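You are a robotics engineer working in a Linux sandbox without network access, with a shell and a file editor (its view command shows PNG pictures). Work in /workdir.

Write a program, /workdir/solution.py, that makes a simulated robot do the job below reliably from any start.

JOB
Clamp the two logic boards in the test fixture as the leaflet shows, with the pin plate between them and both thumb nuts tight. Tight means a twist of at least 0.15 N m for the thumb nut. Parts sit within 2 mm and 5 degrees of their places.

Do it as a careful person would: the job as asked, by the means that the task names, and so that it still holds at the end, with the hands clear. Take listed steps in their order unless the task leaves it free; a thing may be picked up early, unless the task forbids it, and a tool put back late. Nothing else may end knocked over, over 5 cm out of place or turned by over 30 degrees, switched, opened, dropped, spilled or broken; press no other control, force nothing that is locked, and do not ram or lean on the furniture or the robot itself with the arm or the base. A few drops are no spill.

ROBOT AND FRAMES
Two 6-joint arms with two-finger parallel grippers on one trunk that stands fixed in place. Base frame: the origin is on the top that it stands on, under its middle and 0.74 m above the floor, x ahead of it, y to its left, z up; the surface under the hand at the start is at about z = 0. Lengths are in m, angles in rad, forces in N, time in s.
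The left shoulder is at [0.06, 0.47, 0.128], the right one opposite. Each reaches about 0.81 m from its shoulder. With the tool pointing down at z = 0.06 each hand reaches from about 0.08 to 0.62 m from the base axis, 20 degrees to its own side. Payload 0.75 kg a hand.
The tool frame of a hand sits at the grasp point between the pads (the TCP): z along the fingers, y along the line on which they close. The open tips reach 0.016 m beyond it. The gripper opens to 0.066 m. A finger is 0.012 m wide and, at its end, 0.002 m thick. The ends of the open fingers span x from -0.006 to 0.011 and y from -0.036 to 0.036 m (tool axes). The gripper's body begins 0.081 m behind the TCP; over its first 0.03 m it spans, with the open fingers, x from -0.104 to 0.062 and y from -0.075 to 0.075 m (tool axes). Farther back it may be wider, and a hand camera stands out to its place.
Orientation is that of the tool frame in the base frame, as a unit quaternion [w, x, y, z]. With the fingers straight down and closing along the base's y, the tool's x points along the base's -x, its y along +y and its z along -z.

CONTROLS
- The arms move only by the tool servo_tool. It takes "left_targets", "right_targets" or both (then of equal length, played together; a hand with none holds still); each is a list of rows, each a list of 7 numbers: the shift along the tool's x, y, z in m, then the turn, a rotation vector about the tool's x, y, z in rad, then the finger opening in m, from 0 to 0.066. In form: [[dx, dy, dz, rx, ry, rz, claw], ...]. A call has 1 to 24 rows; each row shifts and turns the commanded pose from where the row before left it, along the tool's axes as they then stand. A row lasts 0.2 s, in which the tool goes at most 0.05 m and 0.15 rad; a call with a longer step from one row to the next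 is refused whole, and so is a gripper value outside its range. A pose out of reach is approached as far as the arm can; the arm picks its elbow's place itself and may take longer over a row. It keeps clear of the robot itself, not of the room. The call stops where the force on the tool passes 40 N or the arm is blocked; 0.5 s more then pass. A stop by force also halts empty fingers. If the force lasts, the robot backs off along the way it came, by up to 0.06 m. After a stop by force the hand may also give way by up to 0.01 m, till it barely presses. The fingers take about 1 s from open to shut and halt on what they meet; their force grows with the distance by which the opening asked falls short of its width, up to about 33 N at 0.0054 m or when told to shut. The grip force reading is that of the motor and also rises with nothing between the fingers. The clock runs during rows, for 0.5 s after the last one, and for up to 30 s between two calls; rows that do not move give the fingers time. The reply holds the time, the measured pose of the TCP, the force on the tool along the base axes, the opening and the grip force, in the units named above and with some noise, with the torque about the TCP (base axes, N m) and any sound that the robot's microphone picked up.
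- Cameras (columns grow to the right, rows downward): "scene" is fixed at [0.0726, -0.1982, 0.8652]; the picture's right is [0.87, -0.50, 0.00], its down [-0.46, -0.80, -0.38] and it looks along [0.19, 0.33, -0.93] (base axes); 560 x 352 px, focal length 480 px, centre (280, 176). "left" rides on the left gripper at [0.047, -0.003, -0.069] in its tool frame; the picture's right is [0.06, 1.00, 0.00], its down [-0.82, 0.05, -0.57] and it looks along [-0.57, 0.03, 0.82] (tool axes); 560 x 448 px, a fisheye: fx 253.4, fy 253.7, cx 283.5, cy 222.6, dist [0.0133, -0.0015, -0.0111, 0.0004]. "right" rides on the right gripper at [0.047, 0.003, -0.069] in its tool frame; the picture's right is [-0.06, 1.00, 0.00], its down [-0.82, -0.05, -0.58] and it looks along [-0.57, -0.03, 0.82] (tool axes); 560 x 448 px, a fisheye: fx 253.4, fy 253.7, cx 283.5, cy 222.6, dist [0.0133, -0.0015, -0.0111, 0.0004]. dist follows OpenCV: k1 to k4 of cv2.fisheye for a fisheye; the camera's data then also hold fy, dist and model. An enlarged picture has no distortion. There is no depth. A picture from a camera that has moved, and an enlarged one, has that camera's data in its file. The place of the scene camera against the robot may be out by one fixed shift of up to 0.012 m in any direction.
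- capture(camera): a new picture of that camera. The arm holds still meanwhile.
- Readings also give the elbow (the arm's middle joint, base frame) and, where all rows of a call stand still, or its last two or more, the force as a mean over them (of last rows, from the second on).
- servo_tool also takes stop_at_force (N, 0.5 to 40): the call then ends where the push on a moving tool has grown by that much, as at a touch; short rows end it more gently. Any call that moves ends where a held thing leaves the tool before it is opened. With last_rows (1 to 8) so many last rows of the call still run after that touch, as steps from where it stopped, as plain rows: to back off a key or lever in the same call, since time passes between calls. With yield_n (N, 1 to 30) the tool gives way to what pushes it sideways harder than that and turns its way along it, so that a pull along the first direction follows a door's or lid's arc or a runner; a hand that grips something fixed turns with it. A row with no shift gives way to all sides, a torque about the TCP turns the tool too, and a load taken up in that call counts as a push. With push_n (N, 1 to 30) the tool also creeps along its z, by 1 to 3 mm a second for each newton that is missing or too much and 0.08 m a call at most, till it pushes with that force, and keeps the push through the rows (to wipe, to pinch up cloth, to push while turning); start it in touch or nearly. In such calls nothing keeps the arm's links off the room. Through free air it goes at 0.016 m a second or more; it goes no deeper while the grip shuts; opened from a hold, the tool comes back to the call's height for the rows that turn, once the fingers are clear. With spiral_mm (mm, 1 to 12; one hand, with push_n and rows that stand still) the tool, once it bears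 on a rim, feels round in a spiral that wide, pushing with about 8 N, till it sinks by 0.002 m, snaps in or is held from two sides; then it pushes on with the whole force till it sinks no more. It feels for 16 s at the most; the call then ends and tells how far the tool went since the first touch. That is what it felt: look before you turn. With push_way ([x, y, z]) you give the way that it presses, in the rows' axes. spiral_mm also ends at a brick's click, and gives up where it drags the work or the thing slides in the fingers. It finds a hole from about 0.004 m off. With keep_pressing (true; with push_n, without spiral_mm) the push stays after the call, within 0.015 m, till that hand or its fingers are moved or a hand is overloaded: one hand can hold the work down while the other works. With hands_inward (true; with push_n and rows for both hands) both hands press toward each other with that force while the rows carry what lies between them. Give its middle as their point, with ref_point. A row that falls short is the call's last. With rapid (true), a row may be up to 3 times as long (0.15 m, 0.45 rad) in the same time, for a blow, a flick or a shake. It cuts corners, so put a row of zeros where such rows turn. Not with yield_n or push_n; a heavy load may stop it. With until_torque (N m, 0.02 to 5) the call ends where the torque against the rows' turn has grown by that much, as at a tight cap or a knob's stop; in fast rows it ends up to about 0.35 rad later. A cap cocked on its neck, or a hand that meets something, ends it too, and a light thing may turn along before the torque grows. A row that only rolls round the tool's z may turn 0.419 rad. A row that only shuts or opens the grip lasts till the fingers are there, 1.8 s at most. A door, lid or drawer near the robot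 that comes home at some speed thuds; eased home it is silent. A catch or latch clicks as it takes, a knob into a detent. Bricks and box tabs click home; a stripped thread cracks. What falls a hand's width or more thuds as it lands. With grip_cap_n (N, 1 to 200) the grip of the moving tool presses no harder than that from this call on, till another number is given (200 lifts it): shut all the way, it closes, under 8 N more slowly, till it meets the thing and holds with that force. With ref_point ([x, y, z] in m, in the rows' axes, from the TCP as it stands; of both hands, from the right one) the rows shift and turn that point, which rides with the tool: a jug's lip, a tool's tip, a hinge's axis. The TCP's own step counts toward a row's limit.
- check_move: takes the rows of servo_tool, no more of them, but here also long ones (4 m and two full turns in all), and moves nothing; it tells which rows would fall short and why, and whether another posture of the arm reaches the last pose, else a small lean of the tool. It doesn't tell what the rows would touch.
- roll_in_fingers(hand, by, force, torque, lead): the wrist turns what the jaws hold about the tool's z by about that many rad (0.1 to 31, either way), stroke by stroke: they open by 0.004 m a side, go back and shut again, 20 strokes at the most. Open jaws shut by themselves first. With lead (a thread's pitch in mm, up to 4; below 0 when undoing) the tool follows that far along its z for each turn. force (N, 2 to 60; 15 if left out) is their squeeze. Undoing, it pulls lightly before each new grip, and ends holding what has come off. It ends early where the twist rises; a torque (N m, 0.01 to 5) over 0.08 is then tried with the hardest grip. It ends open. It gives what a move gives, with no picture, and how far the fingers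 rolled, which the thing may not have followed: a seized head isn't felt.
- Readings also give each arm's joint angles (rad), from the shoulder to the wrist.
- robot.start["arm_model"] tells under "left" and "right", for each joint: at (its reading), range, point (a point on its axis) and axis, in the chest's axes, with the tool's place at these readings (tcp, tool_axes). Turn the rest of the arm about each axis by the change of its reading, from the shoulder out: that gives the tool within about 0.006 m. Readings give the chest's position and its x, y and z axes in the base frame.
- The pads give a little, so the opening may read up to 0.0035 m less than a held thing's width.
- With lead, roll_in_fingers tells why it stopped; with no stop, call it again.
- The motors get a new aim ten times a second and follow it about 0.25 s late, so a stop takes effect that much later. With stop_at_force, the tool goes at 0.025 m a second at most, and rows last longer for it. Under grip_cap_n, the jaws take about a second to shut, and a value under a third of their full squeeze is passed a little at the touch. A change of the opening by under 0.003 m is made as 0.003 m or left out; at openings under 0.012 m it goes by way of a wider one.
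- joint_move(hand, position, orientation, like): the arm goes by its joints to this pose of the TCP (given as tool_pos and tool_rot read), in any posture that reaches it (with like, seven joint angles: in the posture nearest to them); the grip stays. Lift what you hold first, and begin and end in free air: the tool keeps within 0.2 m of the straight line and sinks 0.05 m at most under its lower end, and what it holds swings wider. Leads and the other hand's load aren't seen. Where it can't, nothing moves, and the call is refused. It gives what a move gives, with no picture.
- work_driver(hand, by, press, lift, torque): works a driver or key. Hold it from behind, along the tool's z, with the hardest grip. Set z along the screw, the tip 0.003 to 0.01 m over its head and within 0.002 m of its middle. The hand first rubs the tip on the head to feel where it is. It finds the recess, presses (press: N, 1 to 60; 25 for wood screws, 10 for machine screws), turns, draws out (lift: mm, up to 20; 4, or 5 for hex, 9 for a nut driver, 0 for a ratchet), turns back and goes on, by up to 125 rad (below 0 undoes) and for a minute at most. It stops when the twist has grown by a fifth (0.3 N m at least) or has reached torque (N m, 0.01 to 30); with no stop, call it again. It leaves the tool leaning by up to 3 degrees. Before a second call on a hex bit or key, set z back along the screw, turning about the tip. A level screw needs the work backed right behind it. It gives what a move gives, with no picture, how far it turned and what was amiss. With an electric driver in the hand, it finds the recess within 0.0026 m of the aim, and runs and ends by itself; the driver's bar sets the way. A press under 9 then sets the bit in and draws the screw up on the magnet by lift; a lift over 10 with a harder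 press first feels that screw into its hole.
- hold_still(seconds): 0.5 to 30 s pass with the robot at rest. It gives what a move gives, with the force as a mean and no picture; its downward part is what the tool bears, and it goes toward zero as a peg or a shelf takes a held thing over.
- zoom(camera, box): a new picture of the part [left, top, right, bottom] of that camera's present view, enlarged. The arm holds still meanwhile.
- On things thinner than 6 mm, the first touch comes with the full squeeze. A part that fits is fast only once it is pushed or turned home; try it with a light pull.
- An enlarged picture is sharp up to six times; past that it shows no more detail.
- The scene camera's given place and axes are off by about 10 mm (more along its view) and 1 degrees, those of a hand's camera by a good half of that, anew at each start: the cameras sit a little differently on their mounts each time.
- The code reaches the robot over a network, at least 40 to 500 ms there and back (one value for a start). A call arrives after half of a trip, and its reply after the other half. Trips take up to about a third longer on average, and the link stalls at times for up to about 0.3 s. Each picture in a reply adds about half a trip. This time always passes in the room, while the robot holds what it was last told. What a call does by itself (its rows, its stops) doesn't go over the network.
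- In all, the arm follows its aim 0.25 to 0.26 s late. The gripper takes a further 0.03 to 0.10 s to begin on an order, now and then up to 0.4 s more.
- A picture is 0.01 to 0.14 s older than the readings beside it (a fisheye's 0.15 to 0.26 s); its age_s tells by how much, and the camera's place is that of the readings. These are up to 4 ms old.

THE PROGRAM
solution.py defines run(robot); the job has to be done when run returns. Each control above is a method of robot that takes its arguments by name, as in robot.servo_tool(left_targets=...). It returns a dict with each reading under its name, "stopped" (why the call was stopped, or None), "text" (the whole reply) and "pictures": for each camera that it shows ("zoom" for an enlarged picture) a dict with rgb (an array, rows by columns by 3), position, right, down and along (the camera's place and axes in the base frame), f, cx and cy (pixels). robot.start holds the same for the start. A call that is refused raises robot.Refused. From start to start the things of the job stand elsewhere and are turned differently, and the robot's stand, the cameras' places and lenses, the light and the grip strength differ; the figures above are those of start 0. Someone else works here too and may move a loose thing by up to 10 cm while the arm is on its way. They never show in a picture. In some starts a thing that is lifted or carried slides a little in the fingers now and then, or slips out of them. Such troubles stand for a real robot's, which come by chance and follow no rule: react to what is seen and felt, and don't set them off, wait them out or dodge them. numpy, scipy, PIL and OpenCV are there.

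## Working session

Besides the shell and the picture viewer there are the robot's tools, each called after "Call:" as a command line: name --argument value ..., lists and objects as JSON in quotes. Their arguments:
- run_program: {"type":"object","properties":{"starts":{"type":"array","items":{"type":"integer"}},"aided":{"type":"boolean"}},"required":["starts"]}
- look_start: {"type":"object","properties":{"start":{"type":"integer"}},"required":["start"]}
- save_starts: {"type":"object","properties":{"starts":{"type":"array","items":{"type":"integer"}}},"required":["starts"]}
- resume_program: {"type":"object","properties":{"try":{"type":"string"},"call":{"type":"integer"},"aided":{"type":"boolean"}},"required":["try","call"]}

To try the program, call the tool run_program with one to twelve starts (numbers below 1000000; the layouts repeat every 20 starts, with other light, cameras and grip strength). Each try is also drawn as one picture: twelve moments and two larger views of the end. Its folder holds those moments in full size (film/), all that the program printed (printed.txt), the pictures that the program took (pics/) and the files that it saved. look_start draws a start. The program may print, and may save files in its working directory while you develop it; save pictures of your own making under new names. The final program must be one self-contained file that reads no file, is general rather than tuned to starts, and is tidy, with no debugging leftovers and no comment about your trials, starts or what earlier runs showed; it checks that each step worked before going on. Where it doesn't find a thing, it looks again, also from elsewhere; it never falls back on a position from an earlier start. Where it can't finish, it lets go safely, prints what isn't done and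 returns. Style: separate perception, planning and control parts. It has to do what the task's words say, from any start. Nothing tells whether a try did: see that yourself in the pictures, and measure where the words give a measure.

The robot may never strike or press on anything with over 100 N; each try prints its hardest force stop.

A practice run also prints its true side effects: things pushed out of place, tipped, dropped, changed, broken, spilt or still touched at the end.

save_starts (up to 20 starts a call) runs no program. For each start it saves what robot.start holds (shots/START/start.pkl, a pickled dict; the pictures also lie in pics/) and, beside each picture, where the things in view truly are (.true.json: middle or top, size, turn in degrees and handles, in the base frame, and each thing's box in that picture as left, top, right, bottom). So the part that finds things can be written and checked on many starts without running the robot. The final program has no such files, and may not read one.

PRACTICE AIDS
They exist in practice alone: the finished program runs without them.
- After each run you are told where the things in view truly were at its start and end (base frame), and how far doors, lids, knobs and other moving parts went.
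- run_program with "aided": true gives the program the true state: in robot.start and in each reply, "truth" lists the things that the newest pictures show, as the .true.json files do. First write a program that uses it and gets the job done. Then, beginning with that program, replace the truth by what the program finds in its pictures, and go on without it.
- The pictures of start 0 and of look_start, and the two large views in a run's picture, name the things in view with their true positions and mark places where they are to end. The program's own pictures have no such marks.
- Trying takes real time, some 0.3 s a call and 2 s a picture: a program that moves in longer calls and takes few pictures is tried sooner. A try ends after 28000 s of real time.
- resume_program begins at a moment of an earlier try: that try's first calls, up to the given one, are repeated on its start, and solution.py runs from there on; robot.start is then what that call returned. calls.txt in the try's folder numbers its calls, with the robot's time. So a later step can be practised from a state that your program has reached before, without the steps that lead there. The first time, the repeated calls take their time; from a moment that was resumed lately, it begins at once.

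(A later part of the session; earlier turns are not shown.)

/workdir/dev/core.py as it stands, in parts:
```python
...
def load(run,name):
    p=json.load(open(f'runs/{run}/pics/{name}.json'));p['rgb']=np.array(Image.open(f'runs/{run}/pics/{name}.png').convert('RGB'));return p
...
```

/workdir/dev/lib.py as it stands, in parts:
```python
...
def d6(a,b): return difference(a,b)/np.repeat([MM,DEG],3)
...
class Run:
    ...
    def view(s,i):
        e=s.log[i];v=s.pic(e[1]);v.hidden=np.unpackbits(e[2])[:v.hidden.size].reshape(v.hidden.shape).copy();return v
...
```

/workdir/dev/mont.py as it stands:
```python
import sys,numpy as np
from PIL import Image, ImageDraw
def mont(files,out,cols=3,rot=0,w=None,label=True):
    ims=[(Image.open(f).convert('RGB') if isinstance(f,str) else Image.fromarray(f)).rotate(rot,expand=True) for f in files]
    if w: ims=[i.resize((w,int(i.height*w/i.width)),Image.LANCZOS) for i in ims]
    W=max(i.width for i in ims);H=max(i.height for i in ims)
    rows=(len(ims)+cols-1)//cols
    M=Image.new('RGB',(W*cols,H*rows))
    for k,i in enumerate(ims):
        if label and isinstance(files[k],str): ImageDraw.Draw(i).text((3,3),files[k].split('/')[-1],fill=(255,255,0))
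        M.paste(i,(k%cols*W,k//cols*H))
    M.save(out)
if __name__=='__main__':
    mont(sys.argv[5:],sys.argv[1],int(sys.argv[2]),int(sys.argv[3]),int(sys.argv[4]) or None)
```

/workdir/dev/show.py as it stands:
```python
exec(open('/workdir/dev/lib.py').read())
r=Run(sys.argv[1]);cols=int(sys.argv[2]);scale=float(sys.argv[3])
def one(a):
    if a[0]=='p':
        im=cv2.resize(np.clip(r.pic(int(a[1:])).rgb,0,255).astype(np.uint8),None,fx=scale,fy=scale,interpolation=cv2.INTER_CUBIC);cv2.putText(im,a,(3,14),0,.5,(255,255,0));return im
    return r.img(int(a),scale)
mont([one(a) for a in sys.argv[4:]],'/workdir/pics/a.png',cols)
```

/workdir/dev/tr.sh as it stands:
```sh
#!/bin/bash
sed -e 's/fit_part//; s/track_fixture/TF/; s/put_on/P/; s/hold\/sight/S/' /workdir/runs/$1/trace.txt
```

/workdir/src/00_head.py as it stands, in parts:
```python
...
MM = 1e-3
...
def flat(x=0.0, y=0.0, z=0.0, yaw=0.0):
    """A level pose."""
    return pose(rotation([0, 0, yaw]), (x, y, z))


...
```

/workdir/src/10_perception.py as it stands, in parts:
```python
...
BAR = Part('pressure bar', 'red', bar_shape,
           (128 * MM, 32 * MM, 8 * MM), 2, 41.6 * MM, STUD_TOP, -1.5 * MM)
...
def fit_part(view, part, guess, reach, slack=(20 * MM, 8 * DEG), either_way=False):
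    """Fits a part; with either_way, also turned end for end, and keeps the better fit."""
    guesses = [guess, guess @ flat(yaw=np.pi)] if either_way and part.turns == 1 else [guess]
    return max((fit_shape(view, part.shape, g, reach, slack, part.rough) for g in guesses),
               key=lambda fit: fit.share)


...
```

```bash
cd /workdir; dev/tr.sh 015_start1 | sed -n '/=== live/,$p' | grep -v '^  #' | sed -e 's/ stop=None//; s/ t=[0-9.]*//' -e "s/'umb nut', \[0.287[^)]*)//; s/('ure bar'[^)]*)//" | cut -c1-200
```

```text
=========== live
  == thumb nut in fixture [51.6  0.2 49.8] tilt [-0.6  0.4] yaw -0.0 | fixture [207.1 -31.7   4.5] -86.1 lean [ 2.5  2.  -0. ] | in hand [ 1.4 -0.6 22.7]
[273] r centre/settle/move step [ 0.  -1.4 -4.8] miss [-0.5 -0.1  1. ] F [-0.6, 1.0, 0.6] w 39.8 g 0.0
[274] r centre/settle/move step [ 0.5  0.1 -1. ] miss [-0.7 -0.4 -0.8] F [0.0, -2.8, -0.2] w 39.8 g 0.0
[275] r centre/settle/move step [0.7 0.4 0.8] miss [1.8 0.3 1.2] F [-0.3, -0.7, -0.6] w 39.8 g 0.1
[276] r centre/settle/move step [-1.8 -0.3 -1.2] miss [0.6 0.4 0.8] F [0.5, 3.8, -0.5] w 39.8 g 0.0
[277] r centre/settle/move step [-0.6 -0.4 -0.8] miss [ 0.1  0.8 -0.1] F [0.8, 3.4, 0.7] w 39.8 g 0.0
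[278] r centre/settle/move step [-0.1 -0.8  0.1] miss [-0.   0.7 -0.1] F [0.7, 2.8, 0.3] w 39.8 g 0.0
[279] r centre/settle/move step [ 0.  -0.7  0.1] miss [ 0.1  0.3 -0. ] F [0.4, 1.8, -1.1] w 39.8 g 0.0
  == thumb nut in fixture [52.5  0.4 50.2] tilt [-0.   0.2] yaw -0.3 | fixture [206.7 -30.5   3.9] -85.9 lean [ 2.9  2.  -0. ] | in hand [ 0.   0.1 18.1]
   TRUTH [, (, ('umb nut', [0.205, -0.077, 0.065], -29.0), ('fixture', [0.205, -0.025, 0.035], -90.0)]
[283] roll -2.62 q6=-2.586 cmd6=-2.601 pos=[210.7 -82.9  72.5] F=[0.9, -0.4, -0.8] M=[-0.03, 0.01, -0.02] mz=0.018 w=39.8 g=0.0
[284] shut q6=-2.586 cmd6=-2.601 pos=[210.7 -82.9  72.6] F=[-0.9, -0.7, 0.2] M=[0.12, 0.05, -0.08] mz=0.082 w=24.6 g=27.9
[285] roll 0.37 q6=-2.235 cmd6=-2.231 pos=[210.7 -82.9  72.5] F=[-0.5, 0.8, -1.2] M=[-0.22, 0.04, 0.04] mz=-0.050 w=24.6 g=28.4
[286] roll 0.37 q6=-1.866 cmd6=-1.861 pos=[210.7 -82.9  72.5] F=[1.0, 0.7, 0.8] M=[-0.18, 0.03, 0.07] mz=-0.078 w=24.6 g=28.2
[287] roll 0.37 q6=-1.497 cmd6=-1.491 pos=[210.7 -82.8  72.5] F=[0.6, 0.0, 0.4] M=[-0.1, 0.04, 0.01] mz=-0.016 w=24.6 g=28.0
[288] roll 0.37 q6=-1.122 cmd6=-1.121 pos=[210.7 -82.8  72.5] F=[0.7, -0.9, -0.2] M=[-0.09, 0.02, 0.02] mz=-0.024 w=24.6 g=28.1
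[289] roll 0.37 q6=-0.750 cmd6=-0.751 pos=[210.7 -82.8  72.4] F=[0.3, 0.2, 1.4] M=[-0.17, 0.16, 0.03] mz=-0.043 w=24.6 g=27.9
[290] roll 0.37 q6=-0.384 cmd6=-0.381 pos=[210.7 -82.8  72.3] F=[2.0, 2.7, 2.1] M=[-0.05, 0.17, 0.04] mz=-0.049 w=24.6 g=27.6
[291] roll 0.37 q6=-0.018 cmd6=-0.011 pos=[210.7 -82.8  72.3] F=[0.0, -0.4, 0.7] M=[-0.15, -0.05, 0.03] mz=-0.034 w=24.4 g=28.2
[292] roll 0.37 q6=0.353 cmd6=0.359 pos=[210.7 -82.9  72.3] F=[0.3, 1.1, -0.4] M=[0.14, -0.12, 0.08] mz=-0.069 w=24.4 g=27.9
[293] roll 0.37 q6=0.720 cmd6=0.729 pos=[210.7 -82.9  72.3] F=[0.9, 1.3, -0.2] M=[-0.18, -0.02, 0.04] mz=-0.046 w=24.4 g=27.8
[294] roll 0.37 q6=1.090 cmd6=1.098 pos=[210.7 -82.9  72.3] F=[-0.2, 1.3, -0.1] M=[-0.17, 0.04, 0.04] mz=-0.048 w=24.4 g=27.9
[295] roll 0.37 q6=1.461 cmd6=1.468 pos=[210.7 -82.9  72.3] F=[-1.2, -1.9, 0.6] M=[0.12, -0.1, 0.01] mz=-0.001 w=24.4 g=28.0
[296] roll 0.37 q6=1.827 cmd6=1.838 pos=[210.7 -82.9  72.2] F=[0.7, 1.3, 0.5] M=[-0.14, 0.08, 0.03] mz=-0.039 w=24.4 g=27.6
[297] roll 0.37 q6=2.207 cmd6=2.208 pos=[210.7 -82.9  72.2] F=[-0.4, -3.2, -0.6] M=[-0.08, 0.06, 0.04] mz=-0.046 w=24.4 g=28.3
[298] roll 0.37 q6=2.570 cmd6=2.579 pos=[210.7 -82.9  72.1] F=[-0.4, -0.8, 0.2] M=[-0.05, -0.09, 0.03] mz=-0.028 w=24.4 g=27.5
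   TRUTH [, (, ('umb nut', [0.205, -0.077, 0.064], 34.0), ('fixture', [0.205, -0.025, 0.035], -90.0)]
[301] r opening (0.04,) -> 40.5 g 0.0
[301] open q6=2.571 cmd6=2.570 pos=[211.1 -83.   72.2] F=[-0.5, -1.4, -0.9] M=[0.0, 0.06, -0.01] mz=0.007 w=40.5 g=0.0
[302] roll -2.57 q6=0.009 cmd6=-0.000 pos=[211.3 -82.7  72.4] F=[-0.6, -0.1, 0.1] M=[0.04, 0.01, 0.03] mz=-0.029 w=40.5 g=0.1
  == thumb nut in fixture [52.4  0.3 48.6] tilt [-0.2  0.7] yaw -0.7 | fixture [205.9 -30.9   4.7] -85.2 lean [ 2.9  2.2 -0. ] | in hand [ 0.8  0.5 19.1]
[304] r centre/settle/move step [-0.7 -0.4 -0. ] miss [-0.   0.1 -1.1] F [-1.4, -2.4, -0.1] w 40.5 g 0.1
[305] r centre/settle/move step [ 0.  -0.1  1.1] miss [-0.4  0.3  1.1] F [0.8, 1.1, -1.1] w 40.5 g 0.0
[306] r centre/settle/move step [ 0.4 -0.3 -1.1] miss [-0.3  0.4  1.2] F [-1.3, -0.6, 0.7] w 40.5 g 0.1
[307] r centre/settle/move step [ 0.3 -0.4 -1.2] miss [-0.1  0.9  0.4] F [0.4, 0.1, -0.7] w 40.5 g 0.0
[308] r centre/settle/move step [ 0.1 -0.9 -0.4] miss [-0.1 -0.5 -0.6] F [0.3, 1.8, -0.3] w 40.5 g 0.1
[310] roll -2.61 q6=-2.587 cmd6=-2.597 pos=[210.3 -83.1  71.4] F=[-1.1, 1.7, -1.0] M=[0.03, -0.05, 0.01] mz=-0.006 w=40.5 g=0.1
[311] shut q6=-2.591 cmd6=-2.597 pos=[210.3 -83.2  71.4] F=[0.9, 3.4, -0.3] M=[0.05, -0.02, 0.01] mz=-0.007 w=24.6 g=28.0
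[312] roll 0.20 q6=-2.402 cmd6=-2.397 pos=[210.3 -83.2  71.4] F=[0.1, 1.5, 0.1] M=[0.04, -0.06, 0.03] mz=-0.025 w=24.6 g=27.7
[313] roll 0.20 q6=-2.199 cmd6=-2.197 pos=[210.2 -83.2  71.4] F=[0.3, 0.5, 1.0] M=[0.08, -0.02, 0.04] mz=-0.036 w=24.6 g=28.0
[314] roll 0.20 q6=-2.001 cmd6=-1.997 pos=[210.2 -83.1  71.4] F=[0.1, -0.4, 0.5] M=[0.07, -0.06, 0.04] mz=-0.034 w=24.6 g=28.1
[315] roll 0.20 q6=-1.801 cmd6=-1.797 pos=[210.2 -83.1  71.4] F=[1.9, 1.6, 0.8] M=[0.1, 0.0, 0.03] mz=-0.026 w=24.6 g=28.6
[316] roll 0.20 q6=-1.600 cmd6=-1.597 pos=[210.2 -83.   71.4] F=[1.5, 2.2, -1.5] M=[0.11, 0.02, 0.04] mz=-0.037 w=24.6 g=28.0
[317] roll 0.20 q6=-1.405 cmd6=-1.397 pos=[210.2 -83.   71.4] F=[0.9, 2.2, -0.2] M=[0.01, 0.04, 0.04] mz=-0.042 w=24.6 g=28.4
[318] roll 0.20 q6=-1.197 cmd6=-1.197 pos=[210.2 -83.   71.4] F=[0.9, 1.6, 0.3] M=[0.08, 0.04, 0.0] mz=0.001 w=24.6 g=28.0
[319] roll 0.20 q6=-1.004 cmd6=-0.997 pos=[210.3 -83.   71.4] F=[0.6, 1.5, 0.3] M=[0.08, 0.03, 0.02] mz=-0.019 w=24.6 g=28.0
[320] roll 0.20 q6=-0.805 cmd6=-0.797 pos=[210.3 -83.   71.4] F=[0.1, 2.2, -1.1] M=[0.15, 0.02, 0.04] mz=-0.036 w=24.6 g=28.0
[321] roll 0.20 q6=-0.600 cmd6=-0.597 pos=[210.4 -83.   71.4] F=[0.7, 1.6, -1.0] M=[0.12, 0.02, 0.05] mz=-0.047 w=24.6 g=27.7
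[322] roll 0.20 q6=-0.402 cmd6=-0.397 pos=[210.4 -83.   71.3] F=[0.7, 0.7, -0.2] M=[0.07, 0.02, -0.02] mz=0.021 w=24.6 g=28.2
[323] roll 0.20 q6=-0.198 cmd6=-0.197 pos=[210.5 -83.   71.3] F=[-0.2, 2.7, 0.6] M=[0.12, 0.04, 0.05] mz=-0.048 w=24.6 g=28.3
[324] roll 0.20 q6=0.002 cmd6=0.003 pos=[210.5 -83.1  71.3] F=[1.5, 3.3, 0.6] M=[0.04, 0.08, 0.03] mz=-0.033 w=24.6 g=28.4
[325] roll 0.20 q6=0.201 cmd6=0.202 pos=[210.6 -83.2  71.3] F=[0.8, 1.6, 0.4] M=[0.06, 0.06, 0.01] mz=-0.011 w=24.6 g=27.7
[326] roll 0.20 q6=0.400 cmd6=0.402 pos=[210.6 -83.2  71.2] F=[0.3, 1.4, -0.1] M=[0.15, 0.07, 0.04] mz=-0.038 w=24.6 g=27.7
[327] roll 0.20 q6=0.603 cmd6=0.602 pos=[210.6 -83.3  71.2] F=[0.0, 2.3, 0.0] M=[-0.08, 0.04, -0.01] mz=0.005 w=24.6 g=27.5
[328] roll 0.20 q6=0.794 cmd6=0.802 pos=[210.6 -83.3  71.2] F=[0.7, 1.4, 0.1] M=[0.08, -0.06, 0.05] mz=-0.044 w=24.6 g=28.0
[329] roll 0.20 q6=0.987 cmd6=1.002 pos=[210.6 -83.4  71.2] F=[1.3, 2.1, -0.4] M=[0.1, 0.09, 0.13] mz=-0.131 w=24.6 g=27.9
[330] roll 0.20 q6=1.187 cmd6=1.202 pos=[210.5 -83.5  71.2] F=[1.7, 3.2, 0.4] M=[-0.09, -0.02, 0.07] mz=-0.072 w=24.4 g=27.6
[331] roll 0.20 q6=1.380 cmd6=1.402 pos=[210.3 -83.5  71.2] F=[0.4, 2.6, -0.1] M=[0.05, 0.05, 0.18] mz=-0.181 w=23.9 g=27.4
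[332] roll 0.04 q6=1.414 cmd6=1.442 pos=[210.3 -83.5  71.2] F=[0.5, 2.5, 0.6] M=[-0.18, 0.05, 0.24] mz=-0.249 w=23.9 g=28.1
   TRUTH [, (, ('umb nut', [0.205, -0.077, 0.063], -176.0), ('fixture', [0.205, -0.025, 0.035], -90.0)]
[334] roll 0.04 q6=1.454 cmd6=1.482 pos=[210.1 -83.5  71.2] F=[1.0, 2.8, -0.5] M=[-0.17, 0.07, 0.27] mz=-0.280 w=23.9 g=28.3
   TRUTH [, (, ('umb nut', [0.205, -0.077, 0.063], -177.0), ('fixture', [0.205, -0.025, 0.035], -90.0)]
[336] roll 0.04 q6=1.492 cmd6=1.522 pos=[209.9 -83.4  71.1] F=[0.6, 3.1, 0.8] M=[-0.16, 0.06, 0.26] mz=-0.269 w=23.9 g=28.2
   TRUTH [, (, ('umb nut', [0.205, -0.077, 0.063], -178.0), ('fixture', [0.205, -0.025, 0.035], -90.0)]
[338] roll 0.04 q6=1.534 cmd6=1.562 pos=[209.6 -83.2  71.1] F=[0.8, 3.7, -0.2] M=[-0.03, 0.09, 0.24] mz=-0.246 w=23.9 g=28.2
   TRUTH [, (, ('umb nut', [0.205, -0.077, 0.063], -179.0), ('fixture', [0.205, -0.025, 0.035], -90.0)]
[340] roll 0.04 q6=1.572 cmd6=1.602 pos=[209.3 -83.2  71.2] F=[1.8, 3.0, -0.1] M=[0.05, -0.07, 0.32] mz=-0.314 w=24.2 g=28.2
   TRUTH [, (, ('umb nut', [0.205, -0.077, 0.063], -180.0), ('fixture', [0.205, -0.025, 0.035], -90.0)]
[342] roll 0.04 q6=1.619 cmd6=1.642 pos=[209.  -82.8  71.1] F=[1.2, 2.3, 0.9] M=[-0.07, 0.13, 0.21] mz=-0.219 w=24.2 g=28.3
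   TRUTH [, (, ('umb nut', [0.205, -0.077, 0.063], 180.0), ('fixture', [0.205, -0.025, 0.035], -90.0)]
[344] roll 0.04 q6=1.663 cmd6=1.682 pos=[208.6 -82.6  71.1] F=[0.3, 3.5, -0.2] M=[-0.05, 0.13, 0.23] mz=-0.238 w=24.4 g=28.2
   TRUTH [, (, ('umb nut', [0.205, -0.077, 0.063], 179.0), ('fixture', [0.205, -0.025, 0.035], -90.0)]
[346] roll 0.04 q6=1.707 cmd6=1.722 pos=[208.1 -82.3  71.1] F=[-0.4, 2.3, -0.4] M=[-0.03, 0.11, 0.2] mz=-0.206 w=24.4 g=27.7
   TRUTH [, (, ('umb nut', [0.205, -0.078, 0.063], 179.0), ('fixture', [0.205, -0.026, 0.035], -90.0)]
[348] roll 0.04 q6=1.759 cmd6=1.762 pos=[207.7 -81.8  71.1] F=[1.6, 5.7, -1.7] M=[-0.08, 0.02, 0.02] mz=-0.024 w=24.2 g=27.9
   TRUTH [, (, ('umb nut', [0.205, -0.078, 0.063], 178.0), ('fixture', [0.205, -0.026, 0.035], -90.0)]
[350] roll 0.04 q6=1.795 cmd6=1.802 pos=[207.4 -81.4  71.1] F=[0.6, 5.0, 0.4] M=[-0.07, 0.05, 0.1] mz=-0.105 w=23.9 g=28.3
   TRUTH [, (, ('umb nut', [0.205, -0.078, 0.063], 178.0), ('fixture', [0.205, -0.026, 0.035], -90.0)]
[352] roll 0.04 q6=1.828 cmd6=1.842 pos=[207.2 -81.1  71. ] F=[1.3, 7.2, -0.3] M=[-0.01, 0.06, 0.1] mz=-0.103 w=23.7 g=27.7
   TRUTH [, (, ('umb nut', [0.205, -0.078, 0.063], 178.0), ('fixture', [0.205, -0.026, 0.035], -90.0)]
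[354] roll 0.04 q6=1.867 cmd6=1.882 pos=[207.1 -80.9  71. ] F=[1.6, 6.5, 0.3] M=[-0.08, 0.1, 0.12] mz=-0.127 w=23.7 g=28.3
   TRUTH [, (, ('umb nut', [0.205, -0.078, 0.063], 178.0), ('fixture', [0.205, -0.026, 0.035], -90.0)]
[356] roll 0.04 q6=1.907 cmd6=1.922 pos=[206.8 -80.7  71.1] F=[0.2, 4.3, -0.6] M=[0.02, 0.07, 0.16] mz=-0.162 w=23.5 g=28.0
   TRUTH [, (, ('umb nut', [0.205, -0.078, 0.063], 178.0), ('fixture', [0.205, -0.026, 0.035], -90.0)]
[358] roll 0.04 q6=1.938 cmd6=1.962 pos=[206.1 -80.5  71.2] F=[-0.7, 4.1, 0.1] M=[-0.01, -0.04, 0.23] mz=-0.228 w=23.5 g=27.6
   TRUTH [, (, ('umb nut', [0.205, -0.078, 0.063], 178.0), ('fixture', [0.205, -0.026, 0.035], -90.0)]
[360] roll 0.04 q6=1.981 cmd6=2.002 pos=[205.8 -80.3  71.3] F=[-0.7, 4.6, -0.6] M=[0.16, 0.03, 0.21] mz=-0.205 w=23.5 g=28.2
   TRUTH [, (, ('umb nut', [0.204, -0.078, 0.063], 177.0), ('fixture', [0.205, -0.026, 0.035], -90.0)]
[362] roll 0.04 q6=2.025 cmd6=2.042 pos=[205.9 -80.1  71.5] F=[-1.4, 4.8, -1.9] M=[0.05, 0.08, 0.18] mz=-0.182 w=23.2 g=27.9
   TRUTH [, (, ('umb nut', [0.204, -0.079, 0.063], 177.0), ('fixture', [0.205, -0.027, 0.035], -91.0)]
[364] roll 0.04 q6=2.067 cmd6=2.082 pos=[205.4 -79.5  71.5] F=[0.0, 6.8, 0.7] M=[-0.08, -0.03, 0.14] mz=-0.141 w=23.0 g=28.0
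   TRUTH [, (, ('umb nut', [0.204, -0.079, 0.063], 177.0), ('fixture', [0.205, -0.027, 0.035], -91.0)]
[366] roll 0.04 q6=2.122 cmd6=2.122 pos=[205.2 -79.2  71.6] F=[0.6, 4.8, -1.5] M=[0.13, -0.02, 0.02] mz=-0.014 w=22.5 g=28.0
   TRUTH [, (, ('umb nut', [0.204, -0.079, 0.063], 177.0), ('fixture', [0.205, -0.027, 0.035], -91.0)]
[368] roll 0.04 q6=2.147 cmd6=2.162 pos=[205.1 -79.7  71.8] F=[-0.7, 4.1, -2.3] M=[0.2, -0.05, 0.12] mz=-0.111 w=22.3 g=27.4
   TRUTH [, (, ('umb nut', [0.204, -0.08, 0.063], 176.0), ('fixture', [0.205, -0.028, 0.035], -91.0)]
[370] roll 0.04 q6=2.207 cmd6=2.202 pos=[204.9 -78.9  71.7] F=[-0.3, 6.3, 0.2] M=[0.14, 0.09, -0.02] mz=0.021 w=21.6 g=28.0
   TRUTH [, (, ('umb nut', [0.204, -0.08, 0.063], 176.0), ('fixture', [0.205, -0.028, 0.035], -91.0)]
[372] roll 0.04 q6=2.241 cmd6=2.242 pos=[204.9 -78.5  71.7] F=[0.7, 7.8, 0.4] M=[0.04, 0.15, 0.02] mz=-0.025 w=21.4 g=27.7
   TRUTH [, (, ('umb nut', [0.204, -0.08, 0.063], 176.0), ('fixture', [0.205, -0.028, 0.035], -91.0)]
[374] roll 0.04 q6=2.270 cmd6=2.282 pos=[205.  -78.4  71.7] F=[1.2, 8.3, -0.6] M=[0.0, 0.13, 0.06] mz=-0.065 w=21.2 g=27.5
   TRUTH [, (, ('umb nut', [0.204, -0.08, 0.063], 176.0), ('fixture', [0.205, -0.028, 0.035], -91.0)]
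[376] roll 0.04 q6=2.312 cmd6=2.322 pos=[205.  -78.2  71.7] F=[1.1, 10.4, 0.6] M=[0.0, 0.0, 0.07] mz=-0.070 w=20.7 g=27.9
   TRUTH [, (, ('umb nut', [0.204, -0.081, 0.063], 176.0), ('fixture', [0.205, -0.029, 0.035], -92.0)]
[378] roll 0.04 q6=2.339 cmd6=2.362 pos=[205.1 -78.   71.7] F=[1.1, 10.0, -0.3] M=[-0.03, 0.16, 0.16] mz=-0.167 w=20.7 g=28.0
   TRUTH [, (, ('umb nut', [0.204, -0.081, 0.063], 176.0), ('fixture', [0.205, -0.029, 0.035], -92.0)]
[380] roll 0.04 q6=2.395 cmd6=2.402 pos=[205.1 -78.2  71.8] F=[0.9, 8.8, -0.4] M=[0.16, 0.07, 0.11] mz=-0.107 w=20.5 g=27.9
   TRUTH [, (, ('umb nut', [0.203, -0.082, 0.063], 175.0), ('fixture', [0.205, -0.03, 0.035], -92.0)]
[382] roll 0.04 q6=2.421 cmd6=2.442 pos=[205.2 -78.2  71.9] F=[0.0, 7.5, -0.6] M=[0.08, 0.03, 0.15] mz=-0.148 w=20.2 g=28.1
   TRUTH [, (, ('umb nut', [0.203, -0.082, 0.063], 175.0), ('fixture', [0.206, -0.03, 0.035], -92.0)]
[384]  TEXT ['stopped in row 4 (right hand): the held thing left the tool; the commanded pose is now the measured one']
[384] roll 0.04 q6=2.485 cmd6=2.485 pos=[201.2 -75.3  72.9] F=[-0.9, -0.3, 0.0] M=[-0.04, -0.01, 0.02] mz=-0.021 w=0.0 g=19.4 stop=stopped in row 4 (right hand): the held thing left the tool; the comm
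   TRUTH [, (, ('umb nut', [0.203, -0.086, 0.063], 176.0), ('fixture', [0.205, -0.034, 0.035], -92.0)]
[387] r opening (0.04,) -> 40.0 g 0.0
[387] open q6=2.487 cmd6=2.485 pos=[201.5 -74.8  73.8] F=[0.7, 1.9, -1.1] M=[-0.06, 0.04, -0.02] mz=0.016 w=40.0 g=0.0
   TRUTH [, (, ('umb nut', [0.203, -0.086, 0.063], 176.0), ('fixture', [0.205, -0.034, 0.035], -92.0)]
```

```bash
cd /workdir; dev/tr.sh 013_start1 | grep -v '^  #' | sed -n '/^\[17[0-9]\]/,/^\[189\]/p' | cut -c1-200;  dev/tr.sh 012_start1 | grep '==' | cut -c1-100; python3 dev/show.py 013_start1 2 1.2 86 88 
```

```text
[170] l P/settle/move step [1.6 0.5 1.3] miss [-1.7 -0.3 -1.1] F [-0.4, 1.7, -1.6] w 31.3 g 28.1
[171] l P/settle/move step [1.7 0.3 1.1] miss [-0.1  0.3 -0. ] F [-1.0, 2.4, -1.5] w 31.3 g 28.2
  == pressure bar in fixture [-0.4 -0.  61.8] tilt [0.2 0.7] yaw 0.0 | fixture [201.9 -25.5  11.6] -88.5 lean [ 2.  -1.4  0. ] | in hand [ 3.7  0.2 11.2]
[173] l P/settle/move step [-0.1 -0.4 -1.7] miss [ 0.   1.4 -1.8] F [1.6, -4.5, -0.8] w 31.3 g 27.8
[174] l P/settle/move step [-0.  -1.4  1.8] miss [-0.6 -0.9  2.3] F [-0.8, 1.3, -0.8] w 31.3 g 28.2
[175] l P/settle/move step [ 0.6  0.9 -2.3] miss [-0.8  0.9 -2.8] F [0.6, -4.4, -0.7] w 31.3 g 28.3
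[176] l P/settle/move step [ 0.8 -0.9  2.8] miss [-0.1  0.5  0.6] F [-0.3, -0.4, -3.3] w 31.3 g 27.6
  == pressure bar in fixture [-0.6  0.3 61.7] tilt [-0.2 -0.4] yaw -0.1 | fixture [201.7 -25.7  10.6] -88.4 lean [ 1.6 -1.8  0. ] | in hand [ 3.7  0.2 11.2]
[178] l P/move step [-0.2 -0.6 -5.6] miss [-0.2  0.1 -0.2] F [-0.2, 2.5, -0.8] w 31.3 g 28.2
  == pressure bar in fixture [-0.1  0.3 55.7] tilt [0.6 0.8] yaw -0.1 | fixture [201.  -25.6  10.9] -88.5 lean [ 2.  -1.2 -0. ] | in hand [ 3.7  0.2 11.2]
[180] l P/move step [-0.5 -0.  -2. ] miss [ 2.  -1.2  3.1] F [1.3, -3.9, 1.9] w 31.3 g 27.6
  == pressure bar in fixture [ 0.9  0.6 56.8] tilt [-0.3 -0.7] yaw -0.1 | fixture [202.4 -25.9  10.8] -88.3 lean [ 1.8 -1.9  0. ] | in hand [ 3.7  0.2 11.2]
[182] l P/move step [ -0.5   0.9 -14.2] miss [ 0.2 -1.1  5.4] F [-0.5, 2.8, 12.5] w 31.3 g 28.0
  == pressure bar in fixture [ 0.8  0.6 48.5] tilt [-0.2 -0.5] yaw -0.1 | fixture [202.2 -26.2  10.4] -88.4 lean [ 1.7 -2.4  0. ] | in hand [ 3.7  0.2 11.2]
[184] l opening (0.042,) -> 42.1 g 0.1
[185] l P/move step [ 0.  0. 25.] miss [0.2 0.3 0.5] F [0.2, -0.3, -1.9] w 42.1 g 0.1
[186] l opening (0.066,) -> 66.0 g 0.0
  == pressure bar in fixture [ 0.8  0.7 48.4] tilt [ 0.1 -0. ] yaw -0.1 | fixture [202.1 -26.   10.9] -88.4 lean [ 1.7 -2.1  0. ] | in hand [ 5.   1.  35.7]
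[188] l nuts/pick/use/travel/move step [ 0.   0.  10.9] miss [ 0.3 -0.2  0.6] F [0.6, -2.1, -1.4] w 66.0 g 0.1
[189] l nuts/pick/use/travel/move step [137.7 361.6 143.5] miss [-2.2 -0.4  6.1] F [1.4, -1.2, -0.3] w 66.0 g 0.0
  == green logic board in fixture [-1.8 -0.4 60.3] tilt [0.7 0.1] yaw -0.3 | fixture [202.2 -25.8  1
  == green logic board in fixture [ 1.8  0.2 53.1] tilt [-0.5  0.2] yaw -0.2 | fixture [202.2 -25.6 
  == green logic board in fixture [-0.1 -0.4 47.8] tilt [0.2 0.1] yaw -0.0 | fixture [202.2 -25.8  1
  == green logic board in fixture [-0.5  0.8 45.1] tilt [0.1 0.1] yaw 0.1 | fixture [201.9 -25.7  10
  == green logic board in fixture [ 0.4 -0.8 45.1] tilt [0.1 0. ] yaw 0.1 | fixture [201.9 -26.2  10
  == green logic board in fixture [ 0.2 -0.1 29.9] tilt [-0.2 -0.2] yaw 0.1 | fixture [201.8 -26.1  
  == green logic board in fixture [ 0.3 -0.1 28.3] tilt [0.3 0.1] yaw 0.1 | fixture [201.9 -25.7  10
  == pin plate in fixture [ 0.1 -1.1 61.6] tilt [-0.2  0.1] yaw 0.1 | fixture [210.6 -31.1   3.9] -8
  == pin plate in fixture [ 0.1  0.  52.8] tilt [-0.3 -0.1] yaw -0.2 | fixture [210.9 -31.3   4.2] -
  == pin plate in fixture [-1.4  1.  49.6] tilt [ 0.3 -0.1] yaw 0.0 | fixture [210.6 -31.3   3.9] -8
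  == pin plate in fixture [ 0.2  0.  44.7] tilt [0.1 0.1] yaw -0.1 | fixture [210.5 -31.5   3.8] -87
  == pin plate in fixture [ 0.4 -0.4 42.7] tilt [0.1 0.1] yaw -0.1 | fixture [210.6 -31.5   4.1] -87
  == pin plate in fixture [ 0.  -0.3 32.7] tilt [-0.   0.1] yaw -0.1 | fixture [210.4 -31.5   4.1] -
  == pin plate in fixture [-0.  -0.2 31.8] tilt [-0.2 -0.3] yaw -0.0 | fixture [210.6 -31.2   4.3] -
  == blue logic board in fixture [ 1.1 -0.4 59.9] tilt [ 0.1 -1.7] yaw -0.0 | fixture [210.9 -31.3  
  == blue logic board in fixture [-0.6  0.5 52.1] tilt [ 0.1 -0.3] yaw -0.1 | fixture [210.5 -31.3  
  == blue logic board in fixture [-0.2  0.1 48.8] tilt [0.2 0.2] yaw -0.0 | fixture [210.7 -31.3   3
  == blue logic board in fixture [ 0.2 -0.5 44. ] tilt [-0.2 -0.1] yaw -0.1 | fixture [210.7 -31.4  
  == blue logic board in fixture [ 0.  -0.4 42.7] tilt [-0.2 -0.2] yaw -0.1 | fixture [210.7 -31.4  
  == blue logic board in fixture [-0.  -0.4 42.4] tilt [-0.  -0.1] yaw -0.1 | fixture [210.6 -31.4  
  == blue logic board in fixture [ 0.  -0.3 38.1] tilt [-0.1 -0.5] yaw 0.1 | fixture [210.6 -31.1   
  == pressure bar in fixture [-1.8  0.6 67.9] tilt [0.4 0.1] yaw -0.1 | fixture [201.6 -26.4  10.3] 
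  == pressure bar in fixture [ 0.7  0.  63.1] tilt [0.  0.7] yaw 0.3 | fixture [201.2 -25.7  10.6] -
  == pressure bar in fixture [-0.3  0.4 59.7] tilt [0.2 0.7] yaw -0.1 | fixture [200.6 -26.   11.7] 
  == pressure bar in fixture [-1.  -0.1 56.9] tilt [-0.3 -1.1] yaw -0.2 | fixture [201.3 -26.   10.1
  == pressure bar in fixture [-0.1 -0.1 56.5] tilt [-0.4 -0.5] yaw -0.2 | fixture [202.7 -26.2  10. 
  == pressure bar in fixture [-0.1  0.5 42. ] tilt [0.4 0.1] yaw -0.0 | fixture [201.9 -26.2  10.5] 
  == pressure bar in fixture [ 0.   0.5 41.3] tilt [ 0.  -0.2] yaw 0.0 | fixture [202.3 -25.6  10.8]
```

View /workdir/pics/a.png

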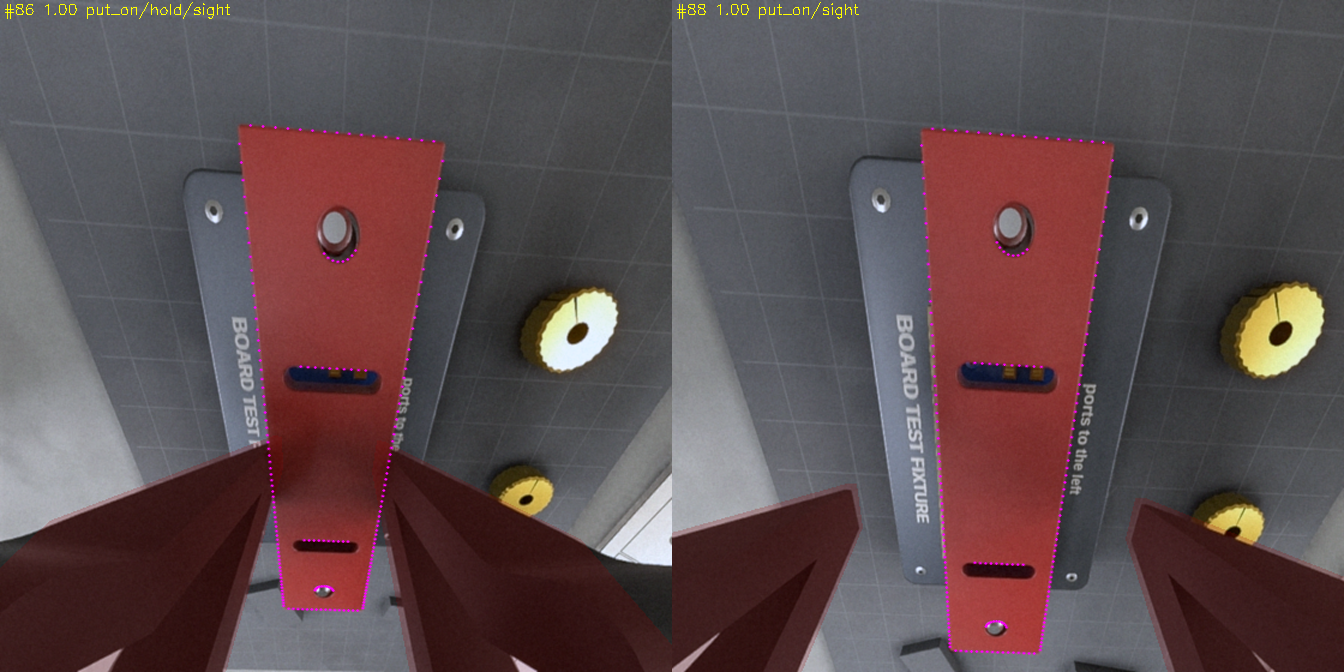

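```bash
cd /workdir; cat > dev/t3.py <<'EOF'
exec(open('/workdir/dev/lib.py').read())
r=Run('014_start1')
for i,e in enumerate(r.log):
    if e[0]=='track_fixture' and i>=96 and i<112:
        v=r.view(i);F=e[5][0]
        out=[]
        for z in (41.6,48.4):
            f=fit_part(v,BAR,F@flat(z=z*MM),2*MM);out.append((d6(F,f.frame),round(f.share,2)))
        print(i,e[1],*out)
EOF
python3 dev/t3.py; python3 dev/show.py 014_start1 3 0.9 p76 p78 p81 p82 p84 p87
```

```text
96 76 (array([-0.01, -2.37, 43.08, -0.01, -0.19, -0.12]), 0.9) (array([-0.23,  0.87, 48.12, -1.67,  0.35, -0.38]), 0.97)
98 77 (array([ 0. ,  0. , 41.6,  0. ,  0. ,  0. ]), 0.0) (array([-0.04,  0.7 , 48.15, -0.79,  0.05, -0.21]), 1.0)
100 78 (array([-0. ,  0. , 41.6,  0. ,  0. ,  0. ]), 0.0) (array([-0.05,  0.7 , 48.  , -0.7 ,  0.17, -0.12]), 1.0)
102 79 (array([ 0. ,  0. , 41.6,  0. ,  0. ,  0. ]), 0.0) (array([ 0.01,  0.61, 47.96, -0.26,  0.06, -0.04]), 1.0)
104 80 (array([ 0. ,  0. , 41.6,  0. ,  0. ,  0. ]), 0.0) (array([ 0.03,  0.58, 47.96, -0.68,  0.18, -0.09]), 1.0)
106 81 (array([ 0. ,  0. , 41.6,  0. ,  0. ,  0. ]), 0.0) (array([ 0.14,  0.48, 47.88, -0.63,  0.21, -0.04]), 1.0)
108 82 (array([-0. ,  0. , 41.6,  0. ,  0. ,  0. ]), 0.0) (array([-0. , -0. , 48.4,  0. ,  0. ,  0. ]), 0.0)
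110 83 (array([ 0. , -0. , 41.6,  0. ,  0. ,  0. ]), 0.0) (array([ 0. ,  0. , 48.4, -0. , -0. , -0. ]), 0.0)
```

View /workdir/pics/a.png

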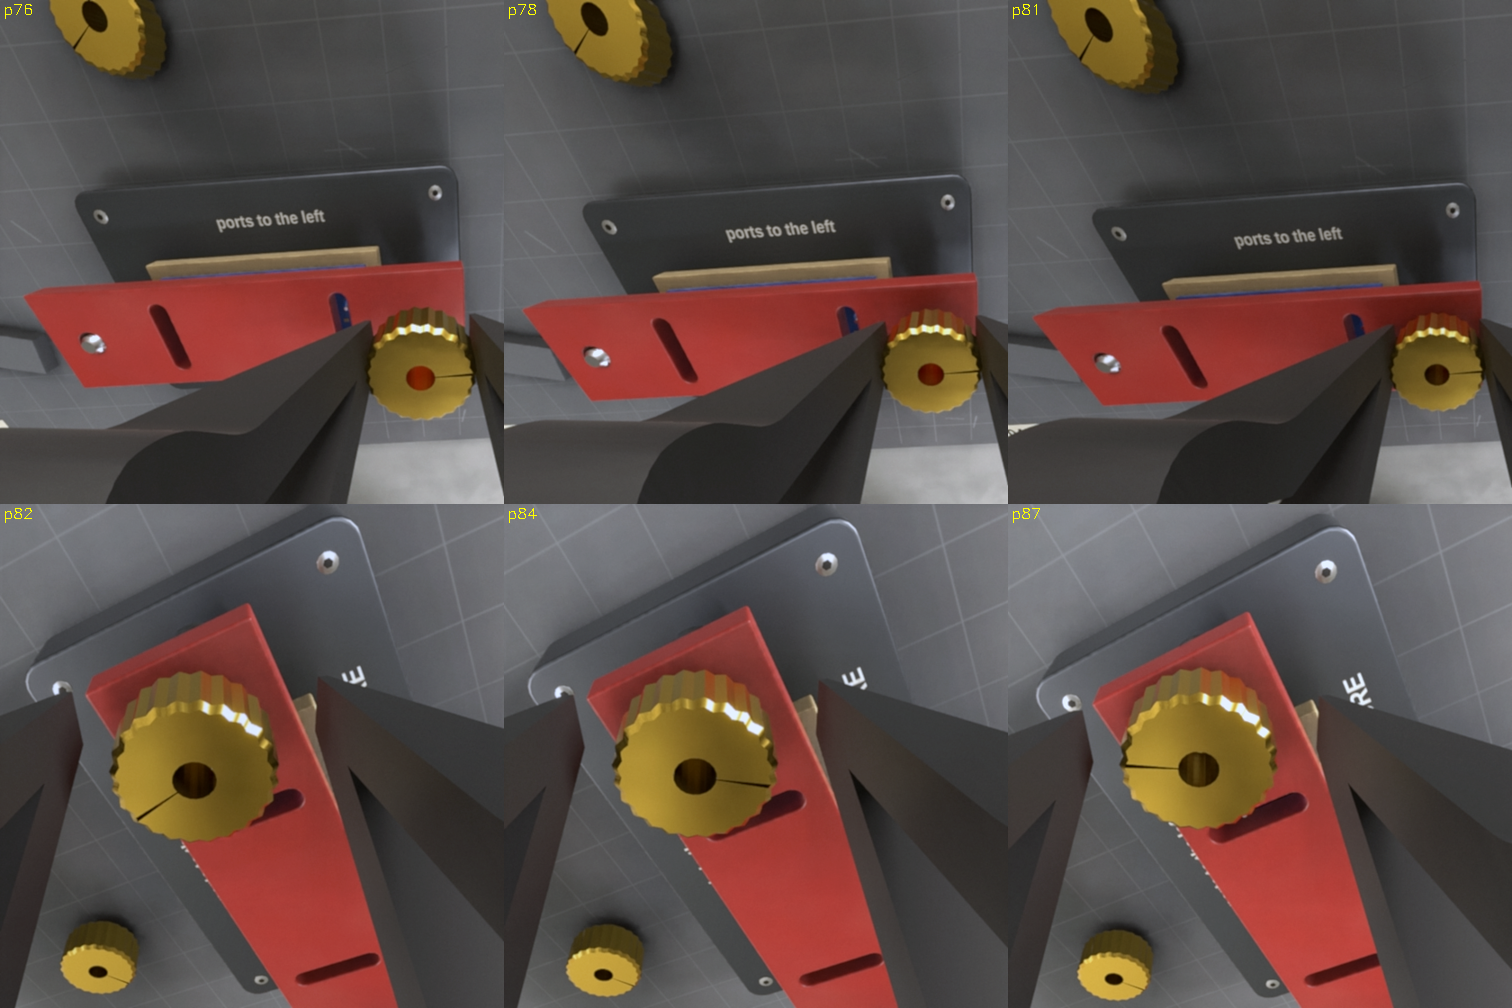

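```bash
cd /workdir; cp -r src dev/src_v1; python3 - <<'EOF'
import json,glob
import numpy as np
rows=[]
for s in range(20):
    t={}
    for f in glob.glob(f'/workdir/shots/{s}/pics/*.true.json'):
        for e in json.load(open(f))['things']: t.setdefault(e['name'],e)
    fx=t['test fixture'];lf=t['test fixture leaflet']
    print(s,fx['centre'],fx['yaw'],fx['size'],'leaflet',np.round(np.subtract(lf['centre'],fx['centre']),3),lf['yaw'],lf['size'],'board',t['grey job board']['size'])
EOF
```

```text
0 [0.255, 0.025, 0.035] -90.0 [0.132, 0.08, 0.058] leaflet [0.274 0.03  0.098] -88.0 [0.42, 0.193, 0.265] board [0.52, 0.24, 0.014]
1 [0.205, -0.025, 0.035] -90.0 [0.132, 0.08, 0.058] leaflet [ 0.272 -0.083  0.098] -92.0 [0.42, 0.193, 0.265] board [0.52, 0.24, 0.014]
2 [0.155, -0.025, 0.035] -90.0 [0.132, 0.08, 0.058] leaflet [ 0.285 -0.006  0.098] -92.0 [0.42, 0.193, 0.265] board [0.52, 0.24, 0.014]
3 [0.205, -0.025, 0.035] -90.0 [0.132, 0.08, 0.058] leaflet [0.289 0.033 0.098] -84.0 [0.42, 0.193, 0.265] board [0.52, 0.24, 0.014]
4 [0.255, 0.025, 0.035] -90.0 [0.132, 0.08, 0.058] leaflet [0.286 0.056 0.098] -83.0 [0.42, 0.193, 0.265] board [0.52, 0.24, 0.014]
5 [0.205, 0.025, 0.035] -90.0 [0.132, 0.08, 0.058] leaflet [ 0.299 -0.014  0.098] -90.0 [0.42, 0.193, 0.265] board [0.52, 0.24, 0.014]
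6 [0.205, -0.025, 0.035] -90.0 [0.132, 0.08, 0.058] leaflet [0.29  0.081 0.098] -85.0 [0.42, 0.193, 0.265] board [0.52, 0.24, 0.014]
7 [0.205, -0.025, 0.035] -90.0 [0.132, 0.08, 0.058] leaflet [0.271 0.064 0.098] -93.0 [0.42, 0.193, 0.265] board [0.52, 0.24, 0.014]
8 [0.155, 0.025, 0.035] -90.0 [0.132, 0.08, 0.058] leaflet [ 0.302 -0.021  0.098] -96.0 [0.42, 0.193, 0.265] board [0.52, 0.24, 0.014]
9 [0.255, -0.025, 0.035] -90.0 [0.132, 0.08, 0.058] leaflet [ 0.28  -0.062  0.098] -88.0 [0.42, 0.193, 0.265] board [0.52, 0.24, 0.014]
10 [0.155, -0.025, 0.035] -90.0 [0.132, 0.08, 0.058] leaflet [0.283 0.007 0.098] -86.0 [0.42, 0.193, 0.265] board [0.52, 0.24, 0.014]
11 [0.205, 0.025, 0.035] -90.0 [0.132, 0.08, 0.058] leaflet [ 0.285 -0.072  0.098] -87.0 [0.42, 0.193, 0.265] board [0.52, 0.24, 0.014]
12 [0.205, -0.025, 0.035] -90.0 [0.132, 0.08, 0.058] leaflet [ 0.278 -0.088  0.098] -87.0 [0.42, 0.193, 0.265] board [0.52, 0.24, 0.014]
13 [0.205, 0.025, 0.035] -90.0 [0.132, 0.08, 0.058] leaflet [0.281 0.032 0.098] -94.0 [0.42, 0.193, 0.265] board [0.52, 0.24, 0.014]
14 [0.305, 0.025, 0.035] -90.0 [0.132, 0.08, 0.058] leaflet [ 0.295 -0.05   0.098] -87.0 [0.42, 0.193, 0.265] board [0.52, 0.24, 0.014]
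15 [0.205, 0.075, 0.035] -90.0 [0.132, 0.08, 0.058] leaflet [ 0.287 -0.027  0.098] -96.0 [0.42, 0.193, 0.265] board [0.52, 0.24, 0.014]
16 [0.205, -0.025, 0.035] -90.0 [0.132, 0.08, 0.058] leaflet [0.289 0.095 0.098] -87.0 [0.42, 0.193, 0.265] board [0.52, 0.24, 0.014]
17 [0.255, 0.025, 0.035] -90.0 [0.132, 0.08, 0.058] leaflet [ 0.288 -0.04   0.098] -84.0 [0.42, 0.193, 0.265] board [0.52, 0.24, 0.014]
18 [0.155, 0.025, 0.035] -90.0 [0.132, 0.08, 0.058] leaflet [0.286 0.018 0.098] -96.0 [0.42, 0.193, 0.265] board [0.52, 0.24, 0.014]
19 [0.205, -0.025, 0.035] -90.0 [0.132, 0.08, 0.058] leaflet [ 0.283 -0.063  0.098] -89.0 [0.42, 0.193, 0.265] board [0.52, 0.24, 0.014]
```

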